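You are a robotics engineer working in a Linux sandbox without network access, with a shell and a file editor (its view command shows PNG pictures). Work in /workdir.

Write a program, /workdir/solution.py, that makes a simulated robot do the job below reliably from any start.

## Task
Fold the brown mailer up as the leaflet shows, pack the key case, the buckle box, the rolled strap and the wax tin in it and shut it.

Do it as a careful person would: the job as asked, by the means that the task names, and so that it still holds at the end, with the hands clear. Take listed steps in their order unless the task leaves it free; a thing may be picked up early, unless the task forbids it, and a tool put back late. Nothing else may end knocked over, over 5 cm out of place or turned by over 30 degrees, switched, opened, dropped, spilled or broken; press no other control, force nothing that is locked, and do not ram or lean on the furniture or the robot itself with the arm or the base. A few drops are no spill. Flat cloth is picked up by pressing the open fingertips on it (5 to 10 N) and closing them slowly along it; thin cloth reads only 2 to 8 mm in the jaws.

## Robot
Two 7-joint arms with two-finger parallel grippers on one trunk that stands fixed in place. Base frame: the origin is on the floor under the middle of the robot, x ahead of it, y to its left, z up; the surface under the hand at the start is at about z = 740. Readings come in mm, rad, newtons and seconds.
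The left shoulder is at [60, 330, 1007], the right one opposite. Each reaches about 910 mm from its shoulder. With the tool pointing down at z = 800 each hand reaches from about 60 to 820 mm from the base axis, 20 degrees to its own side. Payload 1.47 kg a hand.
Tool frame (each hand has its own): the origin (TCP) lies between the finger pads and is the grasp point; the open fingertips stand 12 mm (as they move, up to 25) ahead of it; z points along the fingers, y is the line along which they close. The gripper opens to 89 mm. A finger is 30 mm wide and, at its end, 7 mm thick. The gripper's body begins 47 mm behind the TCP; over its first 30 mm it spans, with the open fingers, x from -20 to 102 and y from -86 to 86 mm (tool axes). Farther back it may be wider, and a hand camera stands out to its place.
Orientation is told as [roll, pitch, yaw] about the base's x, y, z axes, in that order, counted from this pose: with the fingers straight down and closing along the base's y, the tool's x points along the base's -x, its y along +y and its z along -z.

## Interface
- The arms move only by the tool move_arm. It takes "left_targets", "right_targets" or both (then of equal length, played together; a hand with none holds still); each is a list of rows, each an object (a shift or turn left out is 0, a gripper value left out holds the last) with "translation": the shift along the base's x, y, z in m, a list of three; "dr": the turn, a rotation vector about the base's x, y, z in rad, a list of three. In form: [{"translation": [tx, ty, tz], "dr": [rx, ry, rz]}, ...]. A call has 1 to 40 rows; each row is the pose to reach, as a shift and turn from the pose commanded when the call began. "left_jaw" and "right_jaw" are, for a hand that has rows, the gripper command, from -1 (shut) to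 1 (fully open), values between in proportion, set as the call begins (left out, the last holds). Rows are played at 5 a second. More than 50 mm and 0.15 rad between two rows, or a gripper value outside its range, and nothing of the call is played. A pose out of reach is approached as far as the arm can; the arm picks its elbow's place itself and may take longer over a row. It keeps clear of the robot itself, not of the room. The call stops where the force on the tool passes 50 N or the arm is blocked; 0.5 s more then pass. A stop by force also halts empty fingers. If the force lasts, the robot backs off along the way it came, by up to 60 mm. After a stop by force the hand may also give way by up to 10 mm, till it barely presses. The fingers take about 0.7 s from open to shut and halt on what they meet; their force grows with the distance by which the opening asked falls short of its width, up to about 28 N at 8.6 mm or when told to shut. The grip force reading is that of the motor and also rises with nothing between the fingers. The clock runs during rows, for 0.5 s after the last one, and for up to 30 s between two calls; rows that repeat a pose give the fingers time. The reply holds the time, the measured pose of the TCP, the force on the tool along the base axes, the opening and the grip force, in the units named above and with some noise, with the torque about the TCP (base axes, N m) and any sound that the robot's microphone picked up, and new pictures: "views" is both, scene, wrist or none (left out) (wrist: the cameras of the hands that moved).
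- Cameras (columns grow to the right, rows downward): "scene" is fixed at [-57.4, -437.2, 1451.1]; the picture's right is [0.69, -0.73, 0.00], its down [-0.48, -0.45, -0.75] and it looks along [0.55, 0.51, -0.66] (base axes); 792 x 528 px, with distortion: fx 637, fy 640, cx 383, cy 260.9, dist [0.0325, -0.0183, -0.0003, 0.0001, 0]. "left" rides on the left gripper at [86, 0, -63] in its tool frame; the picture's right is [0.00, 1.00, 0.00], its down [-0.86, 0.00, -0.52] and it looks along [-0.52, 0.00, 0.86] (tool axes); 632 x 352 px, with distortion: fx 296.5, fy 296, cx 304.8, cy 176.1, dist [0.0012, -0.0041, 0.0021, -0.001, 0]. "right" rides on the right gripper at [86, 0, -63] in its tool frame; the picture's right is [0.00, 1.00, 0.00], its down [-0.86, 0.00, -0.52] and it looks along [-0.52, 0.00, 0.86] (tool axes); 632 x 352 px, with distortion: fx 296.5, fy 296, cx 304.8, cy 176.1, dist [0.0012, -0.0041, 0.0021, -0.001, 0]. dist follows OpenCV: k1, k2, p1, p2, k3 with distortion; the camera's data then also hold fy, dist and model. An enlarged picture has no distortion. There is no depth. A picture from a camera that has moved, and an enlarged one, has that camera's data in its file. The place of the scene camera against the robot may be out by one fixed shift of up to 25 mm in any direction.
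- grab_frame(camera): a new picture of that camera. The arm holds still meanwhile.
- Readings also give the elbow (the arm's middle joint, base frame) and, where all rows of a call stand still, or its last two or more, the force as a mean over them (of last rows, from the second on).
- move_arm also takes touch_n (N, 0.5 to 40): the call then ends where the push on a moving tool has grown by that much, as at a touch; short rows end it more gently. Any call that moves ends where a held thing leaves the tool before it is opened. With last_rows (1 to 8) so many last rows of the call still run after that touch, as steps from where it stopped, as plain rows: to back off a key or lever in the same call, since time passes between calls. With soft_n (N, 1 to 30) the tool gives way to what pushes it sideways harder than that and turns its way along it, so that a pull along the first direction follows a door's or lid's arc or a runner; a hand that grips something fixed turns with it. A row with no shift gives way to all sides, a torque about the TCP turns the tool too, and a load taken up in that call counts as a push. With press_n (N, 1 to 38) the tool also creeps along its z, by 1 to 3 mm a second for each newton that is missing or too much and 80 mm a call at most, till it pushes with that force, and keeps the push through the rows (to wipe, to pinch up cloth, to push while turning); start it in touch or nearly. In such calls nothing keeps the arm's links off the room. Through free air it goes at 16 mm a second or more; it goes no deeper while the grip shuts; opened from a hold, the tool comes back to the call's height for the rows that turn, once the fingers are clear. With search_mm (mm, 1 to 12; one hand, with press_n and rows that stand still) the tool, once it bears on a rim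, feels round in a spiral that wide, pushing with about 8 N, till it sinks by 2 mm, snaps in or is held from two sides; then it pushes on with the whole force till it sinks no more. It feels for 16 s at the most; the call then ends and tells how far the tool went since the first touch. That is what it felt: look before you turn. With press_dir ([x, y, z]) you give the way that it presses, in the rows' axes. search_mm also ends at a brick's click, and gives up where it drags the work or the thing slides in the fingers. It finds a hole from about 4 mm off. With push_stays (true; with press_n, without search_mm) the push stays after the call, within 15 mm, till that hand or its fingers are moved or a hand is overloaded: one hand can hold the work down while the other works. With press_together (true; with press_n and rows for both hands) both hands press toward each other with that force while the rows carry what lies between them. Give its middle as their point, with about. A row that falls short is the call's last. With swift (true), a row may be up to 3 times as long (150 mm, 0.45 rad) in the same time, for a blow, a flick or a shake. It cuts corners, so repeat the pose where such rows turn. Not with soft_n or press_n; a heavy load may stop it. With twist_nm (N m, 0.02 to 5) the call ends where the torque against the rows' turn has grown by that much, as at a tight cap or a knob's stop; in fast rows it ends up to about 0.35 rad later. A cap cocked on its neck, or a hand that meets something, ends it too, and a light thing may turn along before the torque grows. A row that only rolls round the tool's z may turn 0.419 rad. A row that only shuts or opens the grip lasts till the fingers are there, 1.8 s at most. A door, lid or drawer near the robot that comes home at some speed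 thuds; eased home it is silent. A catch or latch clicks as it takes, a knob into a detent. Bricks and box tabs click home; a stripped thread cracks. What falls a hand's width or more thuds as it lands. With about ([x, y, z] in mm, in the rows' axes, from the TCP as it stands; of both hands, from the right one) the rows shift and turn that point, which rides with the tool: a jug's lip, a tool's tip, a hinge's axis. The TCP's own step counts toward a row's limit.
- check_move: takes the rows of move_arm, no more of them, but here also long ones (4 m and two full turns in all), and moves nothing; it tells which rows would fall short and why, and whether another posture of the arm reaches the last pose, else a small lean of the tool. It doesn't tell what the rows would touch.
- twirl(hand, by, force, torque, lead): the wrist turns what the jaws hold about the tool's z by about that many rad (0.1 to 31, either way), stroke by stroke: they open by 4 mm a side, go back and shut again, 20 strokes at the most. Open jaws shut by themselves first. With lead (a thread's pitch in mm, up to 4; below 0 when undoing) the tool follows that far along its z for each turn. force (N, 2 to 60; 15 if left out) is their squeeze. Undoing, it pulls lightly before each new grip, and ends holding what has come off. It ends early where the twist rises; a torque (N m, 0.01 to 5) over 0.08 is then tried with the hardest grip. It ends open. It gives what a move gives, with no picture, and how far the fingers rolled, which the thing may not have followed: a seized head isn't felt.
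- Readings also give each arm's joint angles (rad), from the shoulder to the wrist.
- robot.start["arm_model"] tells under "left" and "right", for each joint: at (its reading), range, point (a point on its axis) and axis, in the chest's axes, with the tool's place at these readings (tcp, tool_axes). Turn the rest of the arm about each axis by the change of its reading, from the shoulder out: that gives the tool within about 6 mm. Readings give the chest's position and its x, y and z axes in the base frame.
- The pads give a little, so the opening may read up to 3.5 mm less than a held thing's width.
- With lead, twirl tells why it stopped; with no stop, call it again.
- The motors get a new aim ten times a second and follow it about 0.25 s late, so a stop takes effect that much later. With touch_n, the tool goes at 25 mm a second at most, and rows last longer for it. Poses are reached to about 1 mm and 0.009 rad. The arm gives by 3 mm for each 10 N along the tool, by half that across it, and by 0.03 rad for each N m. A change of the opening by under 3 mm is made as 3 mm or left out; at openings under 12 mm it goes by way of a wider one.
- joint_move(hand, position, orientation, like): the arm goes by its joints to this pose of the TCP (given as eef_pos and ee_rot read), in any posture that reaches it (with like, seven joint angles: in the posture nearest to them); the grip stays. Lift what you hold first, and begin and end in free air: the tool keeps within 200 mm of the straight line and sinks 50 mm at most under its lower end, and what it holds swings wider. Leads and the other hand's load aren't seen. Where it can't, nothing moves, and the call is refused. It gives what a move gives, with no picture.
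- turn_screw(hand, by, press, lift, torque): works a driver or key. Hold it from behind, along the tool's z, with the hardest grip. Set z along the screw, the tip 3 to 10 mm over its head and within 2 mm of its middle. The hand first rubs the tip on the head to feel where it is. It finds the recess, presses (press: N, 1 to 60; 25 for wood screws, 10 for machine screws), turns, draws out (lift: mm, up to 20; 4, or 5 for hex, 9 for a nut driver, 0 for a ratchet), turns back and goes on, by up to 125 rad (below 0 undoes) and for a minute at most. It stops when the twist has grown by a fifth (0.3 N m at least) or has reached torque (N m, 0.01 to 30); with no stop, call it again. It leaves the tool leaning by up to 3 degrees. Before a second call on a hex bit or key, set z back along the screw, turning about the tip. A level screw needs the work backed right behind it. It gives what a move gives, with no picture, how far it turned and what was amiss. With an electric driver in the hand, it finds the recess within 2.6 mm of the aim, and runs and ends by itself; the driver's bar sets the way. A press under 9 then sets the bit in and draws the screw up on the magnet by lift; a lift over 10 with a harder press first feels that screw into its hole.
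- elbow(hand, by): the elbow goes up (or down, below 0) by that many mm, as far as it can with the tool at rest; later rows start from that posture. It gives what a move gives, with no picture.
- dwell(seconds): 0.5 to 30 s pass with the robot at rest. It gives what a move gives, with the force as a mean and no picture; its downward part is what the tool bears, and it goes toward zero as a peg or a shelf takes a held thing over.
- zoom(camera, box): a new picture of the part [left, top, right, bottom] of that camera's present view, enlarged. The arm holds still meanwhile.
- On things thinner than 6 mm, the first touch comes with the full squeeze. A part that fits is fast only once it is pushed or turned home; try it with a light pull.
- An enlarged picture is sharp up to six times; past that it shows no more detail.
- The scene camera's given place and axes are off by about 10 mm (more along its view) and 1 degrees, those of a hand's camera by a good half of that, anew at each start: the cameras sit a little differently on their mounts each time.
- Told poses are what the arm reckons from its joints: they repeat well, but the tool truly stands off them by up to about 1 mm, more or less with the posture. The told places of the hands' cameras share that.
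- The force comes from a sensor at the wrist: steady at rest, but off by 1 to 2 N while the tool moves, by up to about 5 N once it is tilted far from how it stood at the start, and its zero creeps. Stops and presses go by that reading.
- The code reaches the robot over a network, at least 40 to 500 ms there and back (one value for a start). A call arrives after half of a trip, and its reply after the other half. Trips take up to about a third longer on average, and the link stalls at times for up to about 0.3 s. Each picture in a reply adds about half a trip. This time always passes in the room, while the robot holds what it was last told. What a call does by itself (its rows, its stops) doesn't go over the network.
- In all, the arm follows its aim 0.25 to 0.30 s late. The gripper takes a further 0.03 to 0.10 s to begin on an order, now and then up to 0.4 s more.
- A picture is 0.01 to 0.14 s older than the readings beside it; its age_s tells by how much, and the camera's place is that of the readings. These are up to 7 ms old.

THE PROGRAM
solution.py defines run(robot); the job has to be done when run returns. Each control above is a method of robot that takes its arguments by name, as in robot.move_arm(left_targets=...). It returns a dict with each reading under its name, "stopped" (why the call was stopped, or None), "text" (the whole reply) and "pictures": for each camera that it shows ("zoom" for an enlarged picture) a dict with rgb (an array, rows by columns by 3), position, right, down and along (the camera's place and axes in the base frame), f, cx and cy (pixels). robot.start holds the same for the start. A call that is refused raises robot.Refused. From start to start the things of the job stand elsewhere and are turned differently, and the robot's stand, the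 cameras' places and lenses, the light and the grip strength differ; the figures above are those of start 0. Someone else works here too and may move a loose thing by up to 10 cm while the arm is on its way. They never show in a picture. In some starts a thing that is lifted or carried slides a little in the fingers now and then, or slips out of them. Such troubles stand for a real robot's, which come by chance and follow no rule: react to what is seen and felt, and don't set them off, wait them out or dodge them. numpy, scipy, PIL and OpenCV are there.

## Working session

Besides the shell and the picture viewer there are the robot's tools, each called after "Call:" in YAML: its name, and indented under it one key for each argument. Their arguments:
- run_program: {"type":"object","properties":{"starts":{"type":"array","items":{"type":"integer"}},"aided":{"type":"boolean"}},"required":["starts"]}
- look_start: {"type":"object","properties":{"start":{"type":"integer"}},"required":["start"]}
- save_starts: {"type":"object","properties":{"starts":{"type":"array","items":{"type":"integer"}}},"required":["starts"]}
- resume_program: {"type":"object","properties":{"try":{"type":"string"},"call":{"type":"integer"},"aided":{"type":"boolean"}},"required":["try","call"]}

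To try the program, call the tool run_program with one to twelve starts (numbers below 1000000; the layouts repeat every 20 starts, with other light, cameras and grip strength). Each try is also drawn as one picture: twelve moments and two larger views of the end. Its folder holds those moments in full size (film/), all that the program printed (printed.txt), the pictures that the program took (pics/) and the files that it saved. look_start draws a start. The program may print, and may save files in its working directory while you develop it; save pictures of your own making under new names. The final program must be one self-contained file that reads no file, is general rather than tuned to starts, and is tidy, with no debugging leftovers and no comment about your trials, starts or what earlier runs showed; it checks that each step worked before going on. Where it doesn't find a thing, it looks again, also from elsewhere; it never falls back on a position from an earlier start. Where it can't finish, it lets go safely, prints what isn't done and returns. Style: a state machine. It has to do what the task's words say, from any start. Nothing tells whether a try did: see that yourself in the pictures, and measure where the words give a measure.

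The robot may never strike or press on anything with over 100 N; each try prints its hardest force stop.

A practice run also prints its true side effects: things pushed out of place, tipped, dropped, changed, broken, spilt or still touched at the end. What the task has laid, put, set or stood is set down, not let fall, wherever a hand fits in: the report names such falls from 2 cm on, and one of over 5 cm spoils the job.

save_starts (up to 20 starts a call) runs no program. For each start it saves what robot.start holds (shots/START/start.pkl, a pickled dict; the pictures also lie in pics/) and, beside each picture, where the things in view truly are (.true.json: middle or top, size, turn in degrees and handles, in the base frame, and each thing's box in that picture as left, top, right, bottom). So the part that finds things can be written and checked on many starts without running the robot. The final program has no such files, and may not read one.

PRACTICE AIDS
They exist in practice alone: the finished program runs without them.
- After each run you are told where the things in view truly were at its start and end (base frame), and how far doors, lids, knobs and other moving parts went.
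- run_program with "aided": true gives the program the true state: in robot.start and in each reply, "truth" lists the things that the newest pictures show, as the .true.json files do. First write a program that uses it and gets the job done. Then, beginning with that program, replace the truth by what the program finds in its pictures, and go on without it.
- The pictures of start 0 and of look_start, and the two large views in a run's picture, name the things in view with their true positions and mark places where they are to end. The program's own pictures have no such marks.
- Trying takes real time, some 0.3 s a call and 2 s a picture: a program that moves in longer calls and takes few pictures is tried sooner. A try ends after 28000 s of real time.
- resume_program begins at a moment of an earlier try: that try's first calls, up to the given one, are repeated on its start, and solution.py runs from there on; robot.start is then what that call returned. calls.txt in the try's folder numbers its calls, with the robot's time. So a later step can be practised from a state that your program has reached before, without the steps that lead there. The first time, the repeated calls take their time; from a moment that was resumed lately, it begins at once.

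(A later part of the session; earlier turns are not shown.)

```bash
cd /workdir && cat src/c_vision.py; cat dev/dbg.py dev/main.py dev/res.py dev/mk.sh
```

```text
# ---------------------------------------------------------------- seeing


class View:
    """A picture, its camera and the colour of each pixel as hue shares that hardly change with the light."""

    def __init__(self, name, picture, mount=np.zeros(6)):
        self.name, self.mount = name, mount
        axes = np.column_stack([picture["right"], picture["down"], picture["along"]])
        self.told = Pose(picture["position"], Rotation.from_matrix(axes).as_matrix())
        self.correct(mount)
        self.focus = vec(picture["f"], picture.get("fy", picture["f"]))
        self.middle, self.dist = vec(picture["cx"], picture["cy"]), picture.get("dist", np.zeros(5))
        rgb = cv2.GaussianBlur(picture["rgb"].astype(np.float32), (0, 0), 0.7)
        red, green, blue = np.moveaxis(rgb, 2, 0)
        total, self.warmth = red + green + blue + 1, red - green
        self.red, self.yellow, self.light = 100 * self.warmth / total, 100 * (green - blue) / total, total / 260
        self.lit = total > 75
        table = self.lit & (abs(self.red + 10.5) < 6) & (abs(self.yellow - 6) < 7)
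        if table.mean() > 0.05:  # the green table serves as a colour card
            self.red -= np.median(self.red[table]) + 10.5
            self.yellow -= np.median(self.yellow[table]) - 6
            self.light /= np.median(self.light[table])
        card = self.lit & (self.red > 2.5) & (self.red < 15) & (self.yellow > 4.5) & (self.yellow < 15)
        table = self.lit & (abs(self.red + 10.5) < 5.5) & (abs(self.yellow - 6) < 5.5)
        self.kind = card.astype(np.float32) - table  # 1 card, -1 table, 0 anything else

    def correct(self, error):
        """Corrects the camera's told place by a shift and a turn in its own axes."""
        self.camera = self.told @ Pose(error[:3], cv2.Rodrigues(np.radians(error[3:]))[0])

    def project(self, points):
        seen = self.camera.inverse()(points)
        flat = np.clip(seen[..., :2] / np.maximum(seen[..., 2:], 5), -6, 6)
        r2 = np.minimum((flat ** 2).sum(-1, keepdims=True), 2)
        k1, k2, p1, p2, k3 = self.dist
        skew = 2 * flat * (flat @ vec(p2, p1))[..., None] + r2 * vec(p2, p1)
        return (flat * (1 + r2 * (k1 + r2 * (k2 + r2 * k3))) + skew) * self.focus + self.middle

    def cover(self, outlines):
        """The pixels that polygons cover."""
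        mask = np.zeros(self.kind.shape, np.uint8)
        for outline in outlines:
            cv2.fillPoly(mask, [np.round(outline * 8).astype(np.int32)], 1, shift=3)
        return mask


def sample(image, pixels):
    pixels = pixels.astype(np.float32)
    return cv2.remap(image, pixels[..., 0], pixels[..., 1], cv2.INTER_LINEAR, borderValue=0)


def climb(score, start, steps, halvings):
    """The values near `start` with the highest score, by steps along each of them in turn."""
    best, top, steps = np.array(start, float), score(np.array(start, float)), np.diag(steps).astype(float)
    for _ in range(halvings + 1):
        gained = True
        while gained:
            gained = False
            for step in (*steps, *-steps):
                while step.any() and (value := score(best + step)) > top:
                    best, top, gained = best + step, value, True
        steps /= 2
    return best, top


class TableMap:
    """A grid over the table, 4 mm to a cell."""

    CELL = 4.0
    CORNER = vec(60, -560)
    SHAPE = (240, 320)

    @classmethod
    def points(cls, height):
        cells = np.moveaxis(np.indices(cls.SHAPE), 0, -1)
        return np.dstack([cells * cls.CELL + cls.CORNER, np.full(cls.SHAPE, height)])

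    @classmethod
    def cells(cls, points):
        """The (column, row) of each point."""
        return ((points[..., :2] - cls.CORNER) / cls.CELL)[..., ::-1]

    @classmethod
    def kinds(cls, views):
        """What each view shows at each cell."""
        return np.array([sample(view.kind, view.project(cls.points(TABLE))) for view in views])

    @classmethod
    def hull(cls, region):
        outline = cv2.convexHull(np.argwhere(region)[:, ::-1].astype(np.int32))
        return cv2.fillConvexPoly(np.zeros(cls.SHAPE, np.uint8), outline, 1)

    @classmethod
    def peak(cls, values):
        return vec(*np.unravel_index(values.argmax(), values.shape)) * cls.CELL + cls.CORNER


def rim_samples(outline, spacing=7):
    """Points along a panel's outline, and the outward direction at each."""
    corners = np.array([(x, y, 0) for x, y in outline], float)
    ends = np.roll(corners, -1, axis=0)
    way = np.sign(np.cross(corners, ends)[:, 2].sum())
    points, normals = [], []
    for a, b in zip(corners, ends):
        count = int(np.linalg.norm(b - a) / spacing)
        points += [a + (b - a) * (k + 0.5) / count for k in range(count)]
        normals += [way * np.cross(unit(b - a), Z)] * count
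    return np.array(points), np.array(normals)


RIMS = {name: rim_samples(panel[3]) for name, panel in PANELS.items()}
FACES = {name: np.array([[(x, y, z) for x, y in panel[3]] for z in (0, CARD)]) for name, panel in PANELS.items()}


class Mailer:
    """Where the mailer is (x, y, yaw) and how far its creases are folded."""

    def __init__(self, place, angles):
        self.place, self.angles = np.array(place, float), dict(angles)
        self.frame = level_pose(*self.place[:2], TABLE, self.place[2])

    def changed(self, angles):
        return Mailer(self.place, {**self.angles, **angles})

    def moved(self, place):
        return Mailer(place, self.angles)

    def loose(self):
        """The creases that stand free, and by how many degrees each may be off."""
        play = {name: 4 for name, angle in self.angles.items() if abs(angle) > 4}
        if "back" in play:
            play.update(dict.fromkeys(("lid", "tuck", "left wing", "right wing"), 4))
        for name in HAND.values():
            if self.angles[name + " inner"] > 85:
                play = {crease: off for crease, off in play.items() if not crease.startswith(name) or "wing" in crease}
                play.update(front=1, back=1)
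        return play

    @cached_property
    def panels(self):
        return {name: self.frame @ folded(name, self.angles) for name in PANELS}

    def cover(self, view):
        faces = [face for name, pose in self.panels.items() for face in pose(FACES[name])]
        return view.cover(np.split(view.project(np.vstack(faces)), np.cumsum([len(face) for face in faces])[:-1]))

    def overlap(self, views):
        """The card that this shape covers in the pictures less the bare table that it covers, in pixels."""
        return sum(float(view.kind[self.cover(view) > 0].sum()) for view in views)

    def misfit(self, views):
        """The share of bare table among the pixels that this shape covers."""
        kinds = np.concatenate([view.kind[self.cover(view) > 0] for view in views])
        return (np.sum(kinds < 0) + 100) / (np.sum(kinds != 0) + 100)

    def edges(self, view, reach):
        """Points of the outline against the table: (panel, point in the blank, outward in the picture, pixel seen)."""
        cover, steps, found = self.cover(view).astype(np.float32), np.arange(-reach - 3, reach + 3.1, 0.5), []
        for name, pose in self.panels.items():
            points, normals = RIMS[name]
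            eye = pose.inverse()(view.camera.p) - points
            # Where the dark cut edge shows, the outline seems to lie halfway down it.
            points = points + Z * CARD * np.where((eye * normals).sum(1) > 0, 0.5, eye[:, 2] > 0)[:, None]
            pixels = view.project(pose(points))
            along = view.project(pose(points + np.cross(normals, Z))) - pixels
            out = along[:, ::-1] * vec(1, -1) / (np.linalg.norm(along, axis=1, keepdims=True) + 1e-9)
            covered = sample(cover, pixels[:, None] + out[:, None] * vec(-4, -2, 2, 4)[:, None])
            way = covered @ vec(0.5, 0.5, -0.5, -0.5)
            line = pixels[:, None] + (out * np.sign(way)[:, None])[:, None] * steps[:, None]
            warmth, kind = sample(view.warmth, line), sample(view.kind, line)
            fall = (warmth[:, 3:-9] - warmth[:, 9:-3]) * (kind[:, 1:-11] > 0.5) * (kind[:, 12:] < -0.5)
            for row in np.flatnonzero((np.abs(way) > 0.9) & (fall.max(1) > 8)):
                near = slice(fall[row].argmax() + 2, fall[row].argmax() + 11)
                slope = np.maximum(-np.diff(warmth[row, near]), 0) ** 2
                offset = (steps[near][1:] - 0.5) @ slope / slope.sum()
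                normal = out[row] * np.sign(way[row])
                found.append((name, points[row], normal, pixels[row] + normal * offset))
        return found


def fit(mailer, views, mounts=None, reaches=(14, 6, 3, 2)):
    """Fits the mailer's place, its loose creases and, if given, the cameras' `mounts` to the outlines seen.

    Each view may be off a little more, as the arm is. Returns the mailer and how unsure its place is, in mm.
    """
    loose = mailer.loose()
    cameras, first = list(mounts or ()), 3 + len(loose)
    start = np.concatenate([mailer.place, [mailer.angles[name] for name in loose],
                            np.zeros(6 * len(views) + 6 * len(cameras))])
    doubt = vec(10, 10, 3, *loose.values(), *([0.6] * 3 + [0.1] * 3) * len(views),
                *([5] * 3 + [0.5] * 3) * len(cameras))

    @lru_cache(maxsize=4)
    def shape(*values):
        return mailer.moved(values[:3]).changed(dict(zip(loose, values[3:])))

    def apply(values):
        errors = values[first:].reshape(-1, 6)
        if cameras:
            mounts.update(zip(cameras, errors[len(views):]))
        for view, error in zip(views, errors):
            view.correct(error + (mounts[view.name] if cameras else view.mount))
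        return shape(*values[:first])

    def misses(values):
        poses = np.array([np.column_stack([pose.R, pose.p]) for pose in apply(values).panels.values()])
        return np.concatenate([((view.project(np.einsum("nij,nj->ni", poses[panel], points)) - seen) * out).sum(1)
                               for view, panel, points, out, seen in matches])

    values, spread = start.copy(), doubt
    for reach in reaches:
        matches = []
        for view in views:
            if found := apply(values).edges(view, reach):
                names, points, out, seen = zip(*found)
                matches.append((view, [list(PANELS).index(name) for name in names],
                                np.column_stack([points, np.ones(len(points))]), np.array(out), np.array(seen)))
        if not matches:
            break
        miss = misses(values)
        J = np.column_stack([(misses(values + 0.01 * step) - miss) / 0.01 for step in np.diag(doubt)])
        change = np.zeros(len(values))
        for _ in range(8):
            weight = 1 / (1 + ((miss + J @ change) / (reach / 3)) ** 2)
            covariance = np.linalg.inv(J.T @ (J * weight[:, None]) + np.eye(len(values)))
            change = -covariance @ (J.T @ (miss * weight) + (values - start) / doubt)
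        values, spread = values + change * doubt, np.sqrt(np.diag(covariance)) * doubt
    return apply(values), max(spread[:3] * vec(1, 1, 2.5))


def search(mailer, views, step):
    """Slides and turns the mailer's shape to where it covers most card."""
    return mailer.moved(climb(lambda place: mailer.moved(place).overlap(views), mailer.place,
                              (step, step, step / 4), int(np.log2(step / 2)))[0])


def find_blank(views):
    """The flat blank's rough place, from no more than the pictures."""
    kinds = TableMap.kinds(views).sum(0)
    card = np.clip(kinds, -0.3, 1) * TableMap.hull(cv2.blur(kinds, (9, 9)) < -0.8)
    middle = TableMap.peak(cv2.GaussianBlur(card, (0, 0), 110 / TableMap.CELL))
    flat = dict.fromkeys(PANELS, 0.0)
    guesses = [Mailer((*middle - 57 * vec(cos(yaw), sin(yaw)), yaw), flat) for yaw in range(-180, 180, 15)]
    guesses.sort(key=lambda guess: -guess.overlap(views))
    return max((search(guess, views, 32) for guess in guesses[:3]), key=lambda guess: guess.overlap(views))


class Room:
    """How far each spot on the table is from anything that stands on it, and from its front edge."""

    def __init__(self, views, blank):
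        bare = TableMap.kinds(views).min(0) < -0.9
        free = bare.astype(np.uint8)
        for name, pose in blank.panels.items():
            outline = np.round(TableMap.cells(pose(FACES[name][0]))).astype(np.int32)
            cv2.polylines(cv2.fillPoly(free, [outline], 1), [outline], True, 1, 3)
        labels = cv2.connectedComponents(cv2.morphologyEx(free, cv2.MORPH_CLOSE, np.ones((3, 3))))[1]
        free = labels == labels[tuple(TableMap.cells(blank.frame.p).astype(int)[::-1])]
        inland = np.cumsum(TableMap.hull(bare & free), axis=0)
        self.clear, self.inland = self.depth(free | (inland < 8)), self.depth(inland > 0)

    @staticmethod
    def depth(region):
        """How deep each cell lies in the region; below zero outside it."""
        inside, outside = (cv2.distanceTransform(part.astype(np.uint8), cv2.DIST_L2, 5) for part in (region, ~region))
        return (inside - outside) * TableMap.CELL

    def choose(self, start, station):
        """The place near the station's own that has the room it needs, also on the way there from `start`."""
        def lack(depth, place, points):
            cells = TableMap.cells(level_pose(*place[:2], TABLE, place[2])(points))
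            return max(0, 15 - sample(depth, cells[None]).min()) ** 2

        def score(place):
            off = (place - station.place) / np.where(place < station.place, station.below, station.above)
            return -(off @ off + lack(self.inland, place, station.on_table) + lack(self.clear, place, station.needs)
                     + sum(lack(self.clear, start + (place - start) * part, station.sweeps) / 4 for part in (.3, .5, .7)))

        return max((climb(score, first, (16, 16, 4), 3) for first in (station.place, start)), key=lambda f: f[1])[0]


def good_pixels(good, view):
    """1 where the picture shows the thing's colour or its print, -1 elsewhere, 0 where it is too dark to tell."""
    mask = cv2.morphologyEx((view.lit & good.colour(view)).astype(np.uint8), cv2.MORPH_OPEN, np.ones((3, 3)))
    for outline in cv2.findContours(mask, cv2.RETR_EXTERNAL, cv2.CHAIN_APPROX_SIMPLE)[0]:
        cv2.fillConvexPoly(mask, cv2.convexHull(outline), 1)
    return np.where(mask, 1, -1.0 * view.lit).astype(np.float32)


def fit_good(good, views, guess, steps=(8, 8, 4, 8)):
    """The pose near `guess` (by x, y, z and yaw) that fits the thing's outlines, and the least share that agrees."""
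    pixels, points = [good_pixels(good, view) for view in views], corners(good)

    def covered(values):
        pose = guess @ level_pose(*values)
        for view, image in zip(views, pixels):
            outline = cv2.convexHull(view.project(pose(points)).astype(np.float32))[:, 0]
            yield image[view.cover([outline]) > 0].sum(), cv2.contourArea(outline) + 1

    steps = vec(*steps) * vec(1, 1, 1, good.length != good.width)
    values = climb(lambda values: sum(hits for hits, _ in covered(values)), np.zeros(4), steps, 4)[0]
    return guess @ level_pose(*values), min(hits / area for hits, area in covered(values))


def find_good(good, view, near):
    """The pose of a thing on the table or the board, from one picture of the region `near` it, or None."""
    points, pixels = TableMap.points(TABLE + good.height), good_pixels(good, view)
    seen = np.maximum(sample(pixels, view.project(points)), 0)
    blob = np.subtract(*(cv2.GaussianBlur(seen, (0, 0), size / TableMap.CELL) for size in (12, 30)))
    blob *= np.exp(-(np.linalg.norm(points[..., :2] - near[:2], axis=2) / 300) ** 2)
    for _ in range(3):
        spot = TableMap.peak(blob)
        fits = [fit_good(good, [view], level_pose(*spot, TABLE + 5, yaw), (8, 8, 0, 16))
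                for yaw in ((0, 60, 120) if good.length != good.width else (0,))]
        pose, share = max(fits, key=lambda f: f[1])
        ring = view.project(pose(corners(good) * vec(1.5, 1.5, 1)))
        if share > 0.6 and np.mean(sample(pixels, ring[None])) < -0.4:
            return pose
        blob[np.linalg.norm(points[..., :2] - spot, axis=2) < 45] = 0
    return None

# ---- development aids
import pickle, time, traceback
np.set_printoptions(precision=1, suppress=True, linewidth=200)
def trace(*a):
    with open('trace.txt','a') as f: print(*a,file=f)
def tname(n):
    n=n.replace('brown mailer ','')
    if n in('front wall','back wall'): return n.split()[0]
    if 'tuck' in n: return 'tuck'
    return n.replace(' lid wing',' wing').replace(' outer wall',' outer').replace(' wall top',' top').replace(' inner wall',' inner')
def abbr(k): return ''.join(w[0] for w in k.split()).upper() if ' ' in k else k
class Spy:
    """wraps the robot, logs every call"""
    def __init__(s,robot,n=0):
        s.r=robot; s.start=robot.start; s.Refused=robot.Refused; s.log=[]; s.ang={}; s.box=None; s.things={}; s.n=n; s.tag=''; s.line=(0,); s.job=None; s.t=0; s.shorts=[]
        s.note(robot.start,'start')
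    def dump(s): pickle.dump(s.log,open('log.pkl','wb'))
    def note(s,r,what):
        old=dict(s.things)
        for t in r.get('truth',[]):
            if t['name']=='brown mailer': s.box=t
            elif 'now' in t: s.ang[tname(t['name'])]=t['now']
            else: s.things[t['name']]=t
        for k,t in s.things.items():
            if k in old and 'centre' in t and np.abs(np.subtract(t['centre'],old[k]['centre'])).max()>3 and not(s.job and s.job.held==k): trace('   MOVED',k,old[k]['centre'],'->',t['centre'],t.get('yaw'),t.get('tilt'))
        if 'left_eef_pos' not in r: return
        s.t=r['t']; j=s.job
        e={k:v for k,v in r.items() if k not in('pictures','truth','arm_model')}; e.update(ang=dict(s.ang),box=s.box,things=dict(s.things),n=s.n,tag=s.tag,what=what,belief=(j.mailer.place,j.mailer.angles) if j and j.mailer else None)
        s.log.append(e)
        if s.n%25==0: s.dump()
        M=j.arms.frame.R if j else np.eye(3)
        f=lambda h:' '.join('%.0f'%v for v in np.array(r.get(h+'_mean force',r[h+'_force']))@M)
        prev=s.log[-2]['ang'] if len(s.log)>1 else {}
        ch=' '.join(f"{abbr(k)}={v:.0f}" for k,v in s.ang.items() if abs(v-prev.get(k,0))>1.5)
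        bx=f"({s.box['centre'][0]:.0f},{s.box['centre'][1]:.0f},{s.box['centre'][2]-741.5:.0f}) {s.box['yaw']+90:.0f}/{s.box['tilt']}" if s.box else ''
        ex=[l for l in r['text'].split('\n') if any(k in l for k in('out of reach','sound','heard','click','thud'))]
        if any('out of reach' in e for e in ex): s.shorts.append((s.n,s.tag))
        line=(ch,bx,[np.round(np.array(r[h+'_force'])/3).tolist()+[round(r[h+'_gripper_width']/2)] for h in('left','right')]); same=line[1:]==s.line[1:] and not ch; s.line=line
        if not same or ex or r.get('stopped'):
            trace(f"{s.n} t{r['t']:.0f} L[{f('left')}]w{r['left_gripper_width']:.0f} R[{f('right')}]w{r['right_gripper_width']:.0f} {bx} {ch}",*(['STOP',r['stopped'][:90]] if r.get('stopped') else []),*[e.replace('out of reach, approached as far as the arm can','SHORT')[:170] for e in ex])
    def place(s): return vec(s.box['centre'][0],s.box['centre'][1],(s.box['yaw']+270)%360-180)
    def __getattr__(s,name):
        f=getattr(s.r,name)
        def g(**k):
            s.n+=1
            r=f(**k)
            if name!='check_move': s.note(r,name)
            return r
        return g

GUIDE=False; RESUME=None; STOP=None; GIVEUP=3
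class Quit(Exception): pass
class DevJob(Job):
    def __init__(s,robot):
        Job.__init__(s,robot); robot.job=s; s.looks=[]; s.snaps=[]; s.troubles=0; s.shot=[]
    def snap(s):
        P=lambda p:(p.p.tolist(),p.R.tolist())
        return dict(n=s.robot.n,tag=s.robot.tag,mounts={k:v.tolist() for k,v in s.mounts.items()},mailer=s.mailer and (s.mailer.place.tolist(),{k:float(v) for k,v in s.mailer.angles.items()}),unseen={k:float(v) for k,v in s.unseen.items()},
            places=[s.places[id(k)].tolist() if id(k) in s.places else None for k in (FOR_WALLS,FOR_SIDES,FOR_LID)],goods={k:P(v) for k,v in s.goods.items()},packed=sorted(s.packed),checked=sorted(s.checked),board=list(map(float,s.board)))
    def restore(s,d):
        s.mounts={k:np.array(v) for k,v in d['mounts'].items()}; s.adopt(Mailer(*d['mailer'])); s.unseen=d['unseen']; s.places={id(k):np.array(v) for k,v in zip((FOR_WALLS,FOR_SIDES,FOR_LID),d['places']) if v}
        s.goods={k:Pose(v[0],np.array(v[1])) for k,v in d['goods'].items()}; s.packed=set(d['packed']); s.checked=set(d['checked']); s.board=np.array(d['board'])
        s.room=Room.__new__(Room); s.room.clear,s.room.inland=[cv2.resize(np.array(a,np.float32),TableMap.SHAPE[::-1]) for a in d['room']]
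    def save(s):
        s.robot.dump(); pickle.dump(dict(looks=s.looks,snaps=s.snaps,room=s.room and (s.room.clear,s.room.inland)),open('looks.pkl','wb'))
    def wrap(s,name,f):
        def g():
            s.robot.tag=name; s.snaps.append(s.snap()); s.save(); trace(f'== {name} at call {s.robot.n} t{s.robot.t:.0f}')
            if name==STOP or s.troubles>=GIVEUP: raise Quit()
            try: f()
            except (Trouble,s.robot.Refused) as e: s.troubles+=1; trace('!! ',repr(e)); print(f'[{s.robot.n}] ',end=''); raise
        return g
    def states(s): return {k:(s.wrap(k,f),met) for k,(f,met) in Job.states(s).items()}
    def recover(s): s.wrap('recover',lambda:Job.recover(s))()
    def view(s,name):
        v=Job.view(s,name); s.shot.append((s.robot.n,name)); s.lastviews=(getattr(s,'lastviews',[])+[v])[-2:]
        s.looks.append(dict(kind='view',n=s.robot.n,name=name,tag=s.robot.tag,things=dict(s.robot.things),held=s.held,mount=v.mount,tool=(tool_pose(s.arms.last,RIGHT).p,tool_pose(s.arms.last,RIGHT).R)))
        return v
    def judged(s,f,kind):
        r=s.robot; before=s.mailer; unseen=dict(s.unseen); s.shot=[]; t=time.process_time(); err=None
        try: f()
        except Trouble as e: err=e
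        dt=time.process_time()-t; m=s.mailer
        s.looks.append(dict(kind=kind,shots=s.shot,tag=r.tag,before=before and (before.place,before.angles),unseen=unseen,after=m and (m.place,m.angles),truth=r.box and (r.place(),dict(r.ang)),mounts=dict(s.mounts),err=str(err)))
        if m is not None:
            msg=f'   {kind} {m.place} misfit {m.misfit(s.lastviews):.3f} {dt:.1f}s'
            if r.box:
                d=m.place-r.place(); bad={abbr(k):(round(v),round(r.ang[k])) for k,v in m.angles.items() if abs(v-r.ang.get(k,v))>4}
                msg+=f' err {d} {bad or ""}'
                if GUIDE and (err or np.abs(d[:2]).max()>2.5 or abs(d[2])>1.2):
                    msg+=f' GUIDED {err}'; print(r.n,r.tag,msg); s.adopt(Mailer(r.place(),{**m.angles,**r.ang})); s.unseen={}; err=None
            trace(msg)
        if err: raise err
    def look(s): s.judged(lambda:Job.look(s),'look')
    def measure(s): s.judged(lambda:Job.measure(s),'measure')
    def survey(s): s.judged(lambda:Job.survey(s),'survey')
    def goal_frame(s,st):
        r=Job.goal_frame(s,st); trace('   goal',r[0]); return r
_fg=fit_good
def fit_good(good,views,guess,*a):
    p,sh=_fg(good,views,guess,*a); name=[k for k,g in GOODS.items() if g is good][0]; t=SPY.things.get(name)
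    if not(a and a[0]==(8,8,0,16)): trace(f'   good {name} {p.p} {p.yaw:.1f} share {sh:.2f} moved {p.p-guess.p}',*(['err',p(Z*good.height/2)-t['centre'],'%.1f'%((p.yaw-t['yaw']+90)%180-90)] if t else []))
    return p,sh
def run(robot):
    global SPY
    robot=SPY=Spy(robot,RESUME['n'] if RESUME else 0); job=DevJob(robot)
    if RESUME: job.restore(RESUME)
    try: job.run()
    except Quit: pass
    finally:
        job.save(); print('end',robot.tag,'call',robot.n,'t',round(robot.t),'shorts',robot.shorts)
# res.py RUN 'state name' [k-th] -> prints call number, appends RESUME to solution.py
import sys,pickle,glob,cv2,numpy as np
run=sorted(glob.glob('/workdir/runs/%s*'%sys.argv[1]))[-1]; D=pickle.load(open(run+'/looks.pkl','rb'))
d=[s for s in D['snaps'] if sys.argv[2] in s['tag']][int(sys.argv[3]) if len(sys.argv)>3 else 0]
d['room']=[np.round(cv2.resize(a,(80,60),interpolation=cv2.INTER_AREA)).astype(int).tolist() for a in D['room']]
open('/workdir/solution.py','a').write('RESUME=%r\n'%d); print(run.split('/')[-1],'call',d['n'],d['tag'])
#!/bin/bash
# mk.sh final | mk.sh [VAR=value ...]
cd /workdir; S="src/a_geom.py src/b_arms.py src/c_vision.py src/d_poses.py src/e_job.py"
if [ "$1" = final ]; then cat $S src/f_main.py > solution.py; else cat $S dev/dbg.py dev/main.py > solution.py; for a in "$@"; do echo "$a" >> solution.py; done; fi
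```

```bash
cd /workdir && ls runs | tail -20; for s in 24 35; do echo "#### $s"; cut -c1-170 runs/056_start$s/trace.txt | head -150; done
```

```text
045_start11
046_start11
047_start11
048_start11
049_start11
050_start11
051_start11
052_start11
053_start11
054_start11
055_start0
055_start1
055_start13
055_start19
055_start4
055_start7
056_start24
056_start31
056_start35
056_start39
#### 24
0 t0 L[0 0 0]w89 R[0 0 0]w89 (400,254,-0) 2/0 
== survey the table at call 0 t0
   survey [400.5 254.3   1.8] misfit 0.001 7.1s err [ 0.5  0.3 -0.2] 
== place the blank at call 23 t46
24 t52 L[0 0 0]w0 R[1 0 0]w0 (400,254,-0) 2/0 
   look [399.8 253.9   1.8] misfit 0.002 0.3s err [-0.2 -0.1 -0.2] 
   goal [423.8 183.9  18.3]
32 t66 L[0 0 0]w0 R[0 -0 0]w0 (423,186,-0) 18/0 
== raise the back wall at call 33 t68
34 t70 L[0 0 0]w60 R[0 0 0]w0 (423,186,-0) 18/0 
   look [424.1 186.2  18. ] misfit 0.002 0.3s err [1.1 0.2 0. ] 
42 t86 L[-0 -0 -0]w60 R[-1 -0 18]w0 (424,186,-0) 18/0 
43 t87 L[-0 -0 -0]w60 R[-3 -0 29]w0 (424,186,-0) 18/0 
45 t92 L[8 2 0]w62 R[-3 -0 29]w0 (424,186,-0) 18/0 
46 t94 L[7 3 -0]w62 R[-3 -0 29]w0 (424,186,-0) 18/0 back=2 lid=2
47 t96 L[7 3 0]w62 R[-3 -0 29]w0 (423,186,-0) 18/0 back=4 lid=4 LW=3
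48 t98 L[8 2 0]w62 R[-3 -0 29]w0 (423,186,-0) 18/0 back=7 lid=8
49 t100 L[7 2 1]w62 R[-3 -0 29]w0 (423,186,-0) 18/0 back=12 lid=13
50 t103 L[6 2 2]w62 R[-3 -0 29]w0 (423,186,-0) 18/0 back=21 lid=16
51 t106 L[-0 -0 -0]w60 R[-3 -0 29]w0 (423,186,-0) 18/0 back=5 LW=1
!!  Trouble('the finger slipped off the edge')
== recover at call 51 t106
52 t107 L[-0 -0 -0]w60 R[0 0 0]w0 (418,178,0) 19/1 
53 t111 L[-0 -1 -0]w60 R[1 -0 0]w0 (418,178,0) 19/0 
   measure [417.5 178.4  18.4] misfit 0.001 3.8s err [-0.5  0.4 -0.6] {'lid': (5, 16)}
== raise the back wall at call 59 t119
63 t134 L[-0 -0 -0]w60 R[1 0 0]w0 (418,178,0) 19/0 lid=5
   look [418.3 178.8  18.5] misfit 0.002 0.3s err [ 0.3  0.8 -0.5] 
66 t136 L[0 -0 0]w60 R[0 -0 0]w0 (418,178,4) 19/4 
67 t138 L[-0 -0 -0]w60 R[0 -0 0]w0 (418,178,0) 19/1 
68 t140 L[-0 -0 -0]w60 R[-2 -1 21]w0 (418,179,-0) 19/0 
69 t141 L[-0 -0 -0]w60 R[-2 0 27]w0 (418,179,-0) 19/0 
70 t143 L[0 -0 0]w60 R[-2 0 27]w0 (418,179,-0) 19/0 back=1
71 t146 L[8 2 0]w62 R[-2 0 27]w0 (418,179,-0) 19/0 
72 t148 L[6 2 0]w62 R[-2 0 27]w0 (418,179,-0) 19/0 back=2
73 t150 L[7 3 1]w62 R[-2 0 27]w0 (418,178,-0) 19/0 back=4 lid=7 LW=4
74 t152 L[6 4 1]w62 R[-2 0 27]w0 (418,178,-0) 19/0 back=8 lid=11
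75 t154 L[5 3 2]w62 R[-2 0 27]w0 (418,178,-0) 19/0 back=13 lid=16
76 t157 L[4 2 1]w62 R[-2 0 27]w0 (418,178,-0) 19/0 back=21 lid=22
77 t160 L[2 -0 -0]w61 R[-2 0 27]w0 (418,178,-0) 19/0 back=37 lid=26
!!  Trouble('the finger slipped off the edge')
== recover at call 77 t160
#### 35
0 t0 L[0 0 0]w89 R[0 0 0]w89 (317,176,-0) -3/0 
== survey the table at call 0 t0
   survey [318.  175.8  -3.5] misfit 0.001 6.8s err [ 1.  -0.2 -0.5] 
== place the blank at call 23 t48
24 t55 L[-1 -0 0]w0 R[-0 0 0]w0 (317,176,-0) -3/0 
   look [317.3 175.8  -3.5] misfit 0.002 0.3s err [ 0.3 -0.2 -0.5] 
   goal [433.3 203.8  18. ]
32 t72 L[0 0 0]w0 R[-3 -1 7]w0 (396,192,0) 16/0 
33 t74 L[0 0 0]w0 R[-0 -0 0]w0 (395,191,0) 16/0 
== raise the back wall at call 33 t74
34 t76 L[0 -0 0]w60 R[0 -0 0]w0 (395,191,0) 16/0 
   look [433.3 203.8  18. ] misfit 0.111 0.2s err [38.3 12.8  2. ]  GUIDED the mailer is not as expected
42 t91 L[0 -0 0]w60 R[-3 0 20]w0 (395,191,-0) 16/0 
43 t93 L[0 0 0]w60 R[-2 0 28]w0 (395,191,-0) 16/0 
45 t97 L[11 4 0]w62 R[-3 -0 28]w0 (395,191,-0) 16/0 
46 t99 L[8 2 0]w62 R[-3 -0 28]w0 (395,191,-0) 16/0 
47 t101 L[7 2 -0]w62 R[-3 -0 28]w0 (395,191,-0) 16/0 back=2 lid=2
48 t103 L[8 2 1]w62 R[-3 -0 28]w0 (395,191,-0) 16/0 back=4 lid=4 LW=3
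49 t105 L[7 2 1]w62 R[-3 -0 28]w0 (395,191,-0) 16/0 back=8 lid=7 LW=5
50 t108 L[7 3 2]w62 R[-3 -0 28]w0 (395,191,-0) 16/0 back=12 lid=13
51 t110 L[6 3 2]w62 R[-3 -0 28]w0 (395,191,-0) 16/0 back=22 lid=15
52 t114 L[5 4 3]w62 R[-3 -0 28]w0 (395,191,-0) 16/0 back=39 lid=18
54 t120 L[0 0 1]w60 R[-4 -0 28]w0 (395,191,-0) 16/0 back=16 lid=6 LW=1
55 t122 L[-0 0 1]w60 R[-3 -0 28]w0 (395,191,-0) 16/0 back=9 lid=4
56 t131 L[1 0 0]w60 R[-3 -0 28]w0 (395,191,-0) 16/0 back=100 lid=14 LW=5
58 t136 L[0 -0 0]w60 R[-3 -0 28]w0 (395,191,-0) 16/0 back=48 lid=6 LW=1
59 t141 L[-0 0 0]w60 R[-1 0 0]w0 (395,191,-0) 16/0 
61 t144 L[-0 0 0]w60 R[-3 -2 20]w0 (395,191,0) 16/0 
62 t145 L[0 0 0]w60 R[-0 0 28]w0 (395,191,0) 16/0 
63 t153 L[1 -0 1]w60 R[-1 -0 28]w0 (395,191,0) 16/0 lid=13 LW=5
65 t162 L[-0 0 0]w60 R[-1 -0 28]w0 (395,191,0) 16/0 lid=7 LW=2
66 t164 L[-0 -0 0]w60 R[-1 -0 -0]w0 (395,191,0) 16/0 back=74
== raise the front wall at call 66 t164
67 t166 L[-0 0 0]w0 R[-0 -0 -0]w60 (395,191,0) 16/0 
   look [395.2 190.   15.6] misfit 0.002 0.3s err [ 0.2 -1.  -0.4] 
75 t181 L[-0 0 28]w0 R[-0 -0 0]w60 (395,191,-0) 16/0 
76 t182 L[6 2 29]w0 R[-0 -0 -0]w60 (395,191,-0) 16/0 
78 t187 L[6 2 29]w0 R[-12 0 -0]w62 (395,191,-0) 16/0 
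79 t188 L[6 2 29]w0 R[-14 -1 0]w63 (395,191,-0) 16/0 
80 t190 L[6 2 29]w0 R[-14 -1 -1]w63 (395,191,-0) 16/0 front=2
81 t193 L[7 2 28]w0 R[-13 -1 -1]w62 (396,191,-0) 16/0 front=7
82 t195 L[7 2 28]w0 R[-14 -0 -1]w62 (396,191,-0) 16/0 front=12
83 t197 L[7 2 28]w0 R[-13 -0 -0]w62 (396,191,-0) 16/0 front=21
84 t200 L[7 2 28]w0 R[-13 -1 1]w62 (396,191,-0) 16/0 front=31
85 t203 L[7 1 28]w0 R[-12 -1 4]w62 (397,191,-0) 16/0 front=43
86 t207 L[7 1 28]w0 R[-12 -1 5]w62 (397,191,-0) 17/0 
87 t209 L[7 1 28]w0 R[-0 -0 -0]w60 (397,191,-0) 17/0 front=21
88 t211 L[7 1 29]w0 R[-1 -0 -0]w60 (397,191,-0) 17/0 
89 t213 L[0 0 0]w0 R[-1 -0 -0]w60 (396,191,-0) 17/0 
91 t216 L[-1 1 27]w0 R[-1 -0 -0]w60 (397,191,0) 17/0 
92 t217 L[1 -1 28]w0 R[-1 -0 -0]w60 (397,191,0) 17/0 
93 t225 L[2 -2 30]w0 R[-5 -1 -1]w61 (400,191,0) 18/0 front=108
94 t228 L[2 -2 31]w0 R[-1 -0 -0]w60 (400,191,0) 18/0 front=56
95 t230 L[2 -2 30]w0 R[-1 -0 -0]w0 (400,191,0) 18/0 
96 t239 L[3 -1 29]w0 R[-14 -6 16]w0 (400,192,-0) 18/0 LFE=-17 front=145 RFE=-17
97 t248 L[3 -1 29]w0 R[-9 -4 12]w0 (401,192,-0) 18/0 LFE=-36 front=150 RFE=-36
98 t252 L[2 -1 30]w0 R[-1 -0 0]w0 (401,192,0) 18/0 LFE=-17 front=89 RFE=-17
99 t254 L[-0 1 -0]w0 R[-0 -0 -0]w0 (401,192,0) 18/0 
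== place it for the sides at call 99 t254
100 t258 L[-0 0 0]w0 R[-1 -0 -0]w34 (401,192,0) 18/0 
   look [401.1 191.8  18. ] misfit 0.019 0.3s err [ 0.1 -0.2 -0. ] 
   goal [470. 210.  18.]
107 t268 L[-0 0 0]w0 R[-0 -0 0]w3 (402,192,0) 18/0 
108 t271 L[-0 0 0]w0 R[-0 -0 0]w3 (470,210,0) 18/0 back=72
109 t273 L[-0 0 0]w0 R[-0 -0 -0]w24 (470,210,-0) 18/0 
== fold the left ears in at call 110 t274
111 t277 L[-0 1 0]w0 R[-1 0 -0]w0 (470,210,-0) 18/0 
   look [471.  208.3  18.2] misfit 0.005 0.5s err [ 1.  -1.7  0.2] 
119 t289 L[-0 0 0]w0 R[-2 -1 20]w0 (470,210,-0) 18/0 
120 t290 L[-0 0 0]w0 R[-1 -1 25]w0 (470,210,-0) 18/0 
122 t302 L[0 1 1]w0 R[-1 -1 25]w0 (470,210,-0) 18/0 LFE=141 front=86
124 t310 L[-1 0 -0]w0 R[-1 -1 25]w0 (470,210,-0) 18/0 LFE=82
125 t312 L[-0 0 1]w0 R[-1 -1 26]w0 (470,210,-0) 18/0 
126 t314 L[-0 1 0]w0 R[-0 -0 25]w0 (470,210,-0) 18/0 
127 t322 L[-1 1 0]w0 R[-1 -1 25]w0 (470,210,-0) 18/0 back=73 LBE=140
129 t330 L[-0 0 0]w0 R[-1 -1 26]w0 (470,210,-0) 18/0 LBE=81
130 t331 L[-0 0 0]w0 R[-1 -0 -0]w0 (470,210,-0) 18/0 
== fold the right ears in at call 130 t331
   look [470.6 208.4  18. ] misfit 0.004 0.6s err [ 0.6 -1.6  0. ] {'LW': (8, 1)}
139 t349 L[-2 -0 21]w0 R[-1 -0 0]w0 (470,210,-0) 18/0 
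140 t350 L[-0 1 27]w0 R[-1 -0 0]w0 (470,210,-0) 18/0 
142 t360 L[-0 1 27]w0 R[-0 -1 0]w0 (470,210,-0) 18/0 RFE=139
144 t369 L[-0 1 27]w0 R[-1 -0 -0]w0 (470,210,-0) 18/0 RFE=80
147 t380 L[-0 1 27]w0 R[-1 -1 -0]w0 (470,210,-0) 18/0 RBE=135
149 t389 L[-0 1 27]w0 R[-1 -0 -0]w0 (470,210,-0) 18/0 RBE=78
150 t390 L[0 0 0]w0 R[-1 -0 -0]w0 (470,210,-0) 18/0 
== lift the left side at call 150 t390
   look [469.7 210.   18.1] misfit 0.002 0.5s err [-0.3  0.   0.1] 
159 t407 L[-0 0 0]w0 R[-1 -1 18]w0 (470,210,-0) 18/0 
160 t408 L[-0 0 0]w0 R[0 -1 22]w0 (470,210,-0) 18/0 
162 t413 L[-3 -1 0]w0 R[0 -1 22]w0 (470,210,-0) 18/0 
163 t414 L[-6 1 1]w0 R[0 -1 22]w0 (470,210,-0) 18/0 
164 t416 L[-5 0 0]w0 R[1 -1 22]w0 (470,210,-0) 18/0 LO=4
165 t419 L[-5 0 -1]w0 R[1 -1 22]w0 (470,210,-0) 18/0 LO=8
166 t421 L[-0 0 0]w0 R[1 -1 21]w0 (470,210,-0) 18/0 LO=0
!!  Trouble('the finger slipped off the edge')
== recover at call 166 t421
167 t422 L[-0 0 0]w0 R[-1 -0 -0]w0 (467,205,-0) 18/0 
   measure [467.1 204.6  17.8] misfit 0.004 3.4s err [ 0.1 -0.4 -0.2] 
== lift the left side at call 174 t433
   look [466.9 205.4  18. ] misfit 0.001 0.4s err [-0.1  0.4  0. ] 
183 t454 L[0 1 1]w0 R[-1 -1 17]w0 (467,205,-0) 18/0 
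184 t455 L[-0 1 1]w0 R[2 -1 23]w0 (467,205,-0) 18/0 
186 t460 L[-4 1 2]w0 R[2 -1 23]w0 (467,205,-0) 18/0 
187 t462 L[-6 1 2]w0 R[2 -1 22]w0 (467,205,-0) 18/0 
188 t464 L[-6 0 0]w0 R[2 -1 22]w0 (467,205,-0) 18/0 LO=3
189 t466 L[-5 0 -1]w0 R[2 -1 22]w0 (467,205,-0) 18/0 LO=7
190 t468 L[-5 1 -1]w0 R[2 -1 22]w0 (467,205,-0) 18/0 LT=2 LO=12
191 t470 L[-4 2 -0]w0 R[2 -1 22]w0 (467,205,-0) 18/0 LT=4 LI=3 LO=20
192 t473 L[-6 2 0]w0 R[3 -1 22]w0 (467,205,-0) 18/0 LO=31
193 t475 L[-5 1 -0]w0 R[3 -1 22]w0 (467,205,-0) 18/0 LO=40
194 t479 L[-5 1 0]w0 R[3 -1 22]w0 (467,205,-0) 17/0 
195 t482 L[-0 1 1]w0 R[2 -1 22]w0 (467,205,-0) 17/0 LT=1 LI=1 LO=17
196 t485 L[-0 1 0]w0 R[-1 -0 -0]w0 (467,206,-0) 17/0 
== roll the left side in at call 196 t485
   look [466.8 206.3  17.2] misfit 0.002 0.4s err [-0.2  0.3  0.2] 
201 t491 L[-0 0 1]w0 R[-1 -0 18]w0 (467,206,-0) 17/0 
202 t493 L[-0 1 1]w0 R[-1 1 25]w0 (467,206,-0) 17/0 
203 t498 L[0 1 1]w0 R[-1 1 24]w0 (467,206,-0) 17/0 LT=6 LI=6 LO=81 LFE=88
204 t500 L[-0 1 1]w60 R[-1 1 24]w0 (467,206,-0) 17/0 
205 t504 L[-0 2 4]w60 R[-1 1 24]w0 (467,205,-0) 17/0 LBE=98 LT=40 LI=41 LO=91 LFE=100
206 t507 L[0 1 3]w60 R[-1 0 -0]w0 (468,204,-0) 18/0 LFE=98
207 t509 L[-0 1 3]w60 R[-1 -0 -0]w0 (468,204,-0) 18/0 LFE=95
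208 t511 L[-0 2 3]w60 R[-0 -0 3]w0 (468,204,-0) 18/0 LFE=93 front=86
209 t512 L[-0 1 2]w60 R[-1 0 -1]w0 (468,204,-0) 17/0 LFE=91
211 t519 L[-0 1 3]w60 R[-2 -1 3]w0 (468,204,-0) 17/0 LBE=90
212 t521 L[0 0 3]w54 R[-2 -1 3]w0 (468,204,-0) 17/0 LT=60 LI=49
213 t523 L[0 0 2]w46 R[-2 -0 2]w0 (469,205,-0) 17/0 LT=81 LO=88
214 t524 L[-0 -0 2]w40 R[-1 -0 1]w0 (469,206,-0) 17/0 RBE=75 LT=93 LI=50
215 t526 L[0 -1 2]w34 R[-1 -0 1]w0 (469,208,-0) 17/0 RBE=73 LT=98 LI=53
216 t528 L[-0 1 3]w26 R[-1 -0 1]w0 (469,208,0) 17/0 LI=61 STOP stopped in row 5 (left hand): the held thing left the tool; the commanded pose is now the 
218 t533 L[1 1 2]w9 R[-1 -0 1]w0 (470,204,0) 18/0 LT=70 LI=110
219 t536 L[-1 -1 7]w9 R[-1 0 0]w0 (471,206,0) 17/0 RBE=70
220 t538 L[0 1 1]w30 R[-1 -0 -0]w0 (470,206,-0) 17/0 LT=77 LI=103
222 t541 L[-0 1 0]w0 R[-1 -0 -0]w0 (470,206,-0) 17/0 
224 t544 L[-2 1 17]w0 R[-1 -0 -0]w0 (470,207,-0) 17/0 LT=84 LI=96 heard: click, click
225 t546 L[-0 0 23]w0 R[-1 -0 -0]w0 (470,207,-0) 17/0 LT=88 LI=92
226 t548 L[0 0 22]w0 R[-1 -0 -0]w0 (470,207,-0) 17/0 
227 t550 L[0 0 0]w0 R[-1 -0 -0]w0 (470,207,-0) 17/0 back=91
== lift the right side at call 228 t552
232 t564 L[0 1 1]w0 R[-1 -0 -0]w0 (470,207,-0) 17/0 front=88
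   look [470.9 205.7  17.3] misfit 0.002 0.4s err [ 0.9 -1.3  0.3] {'RBE': (80, 70)}
235 t566 L[-1 1 5]w0 R[-1 -0 0]w0 (494,213,6) 16/5 back=84 lid=11 front=91
236 t568 L[-1 1 5]w0 R[-1 -0 -0]w0 (500,215,0) 15/0 lid=6
237 t570 L[-1 1 38]w0 R[-1 -0 -0]w0 (500,215,-0) 15/0 
238 t571 L[1 1 37]w0 R[-0 -0 -0]w0 (500,215,-0) 15/0 
!!  Trouble('the finger slipped off the edge')
== recover at call 245 t584
```

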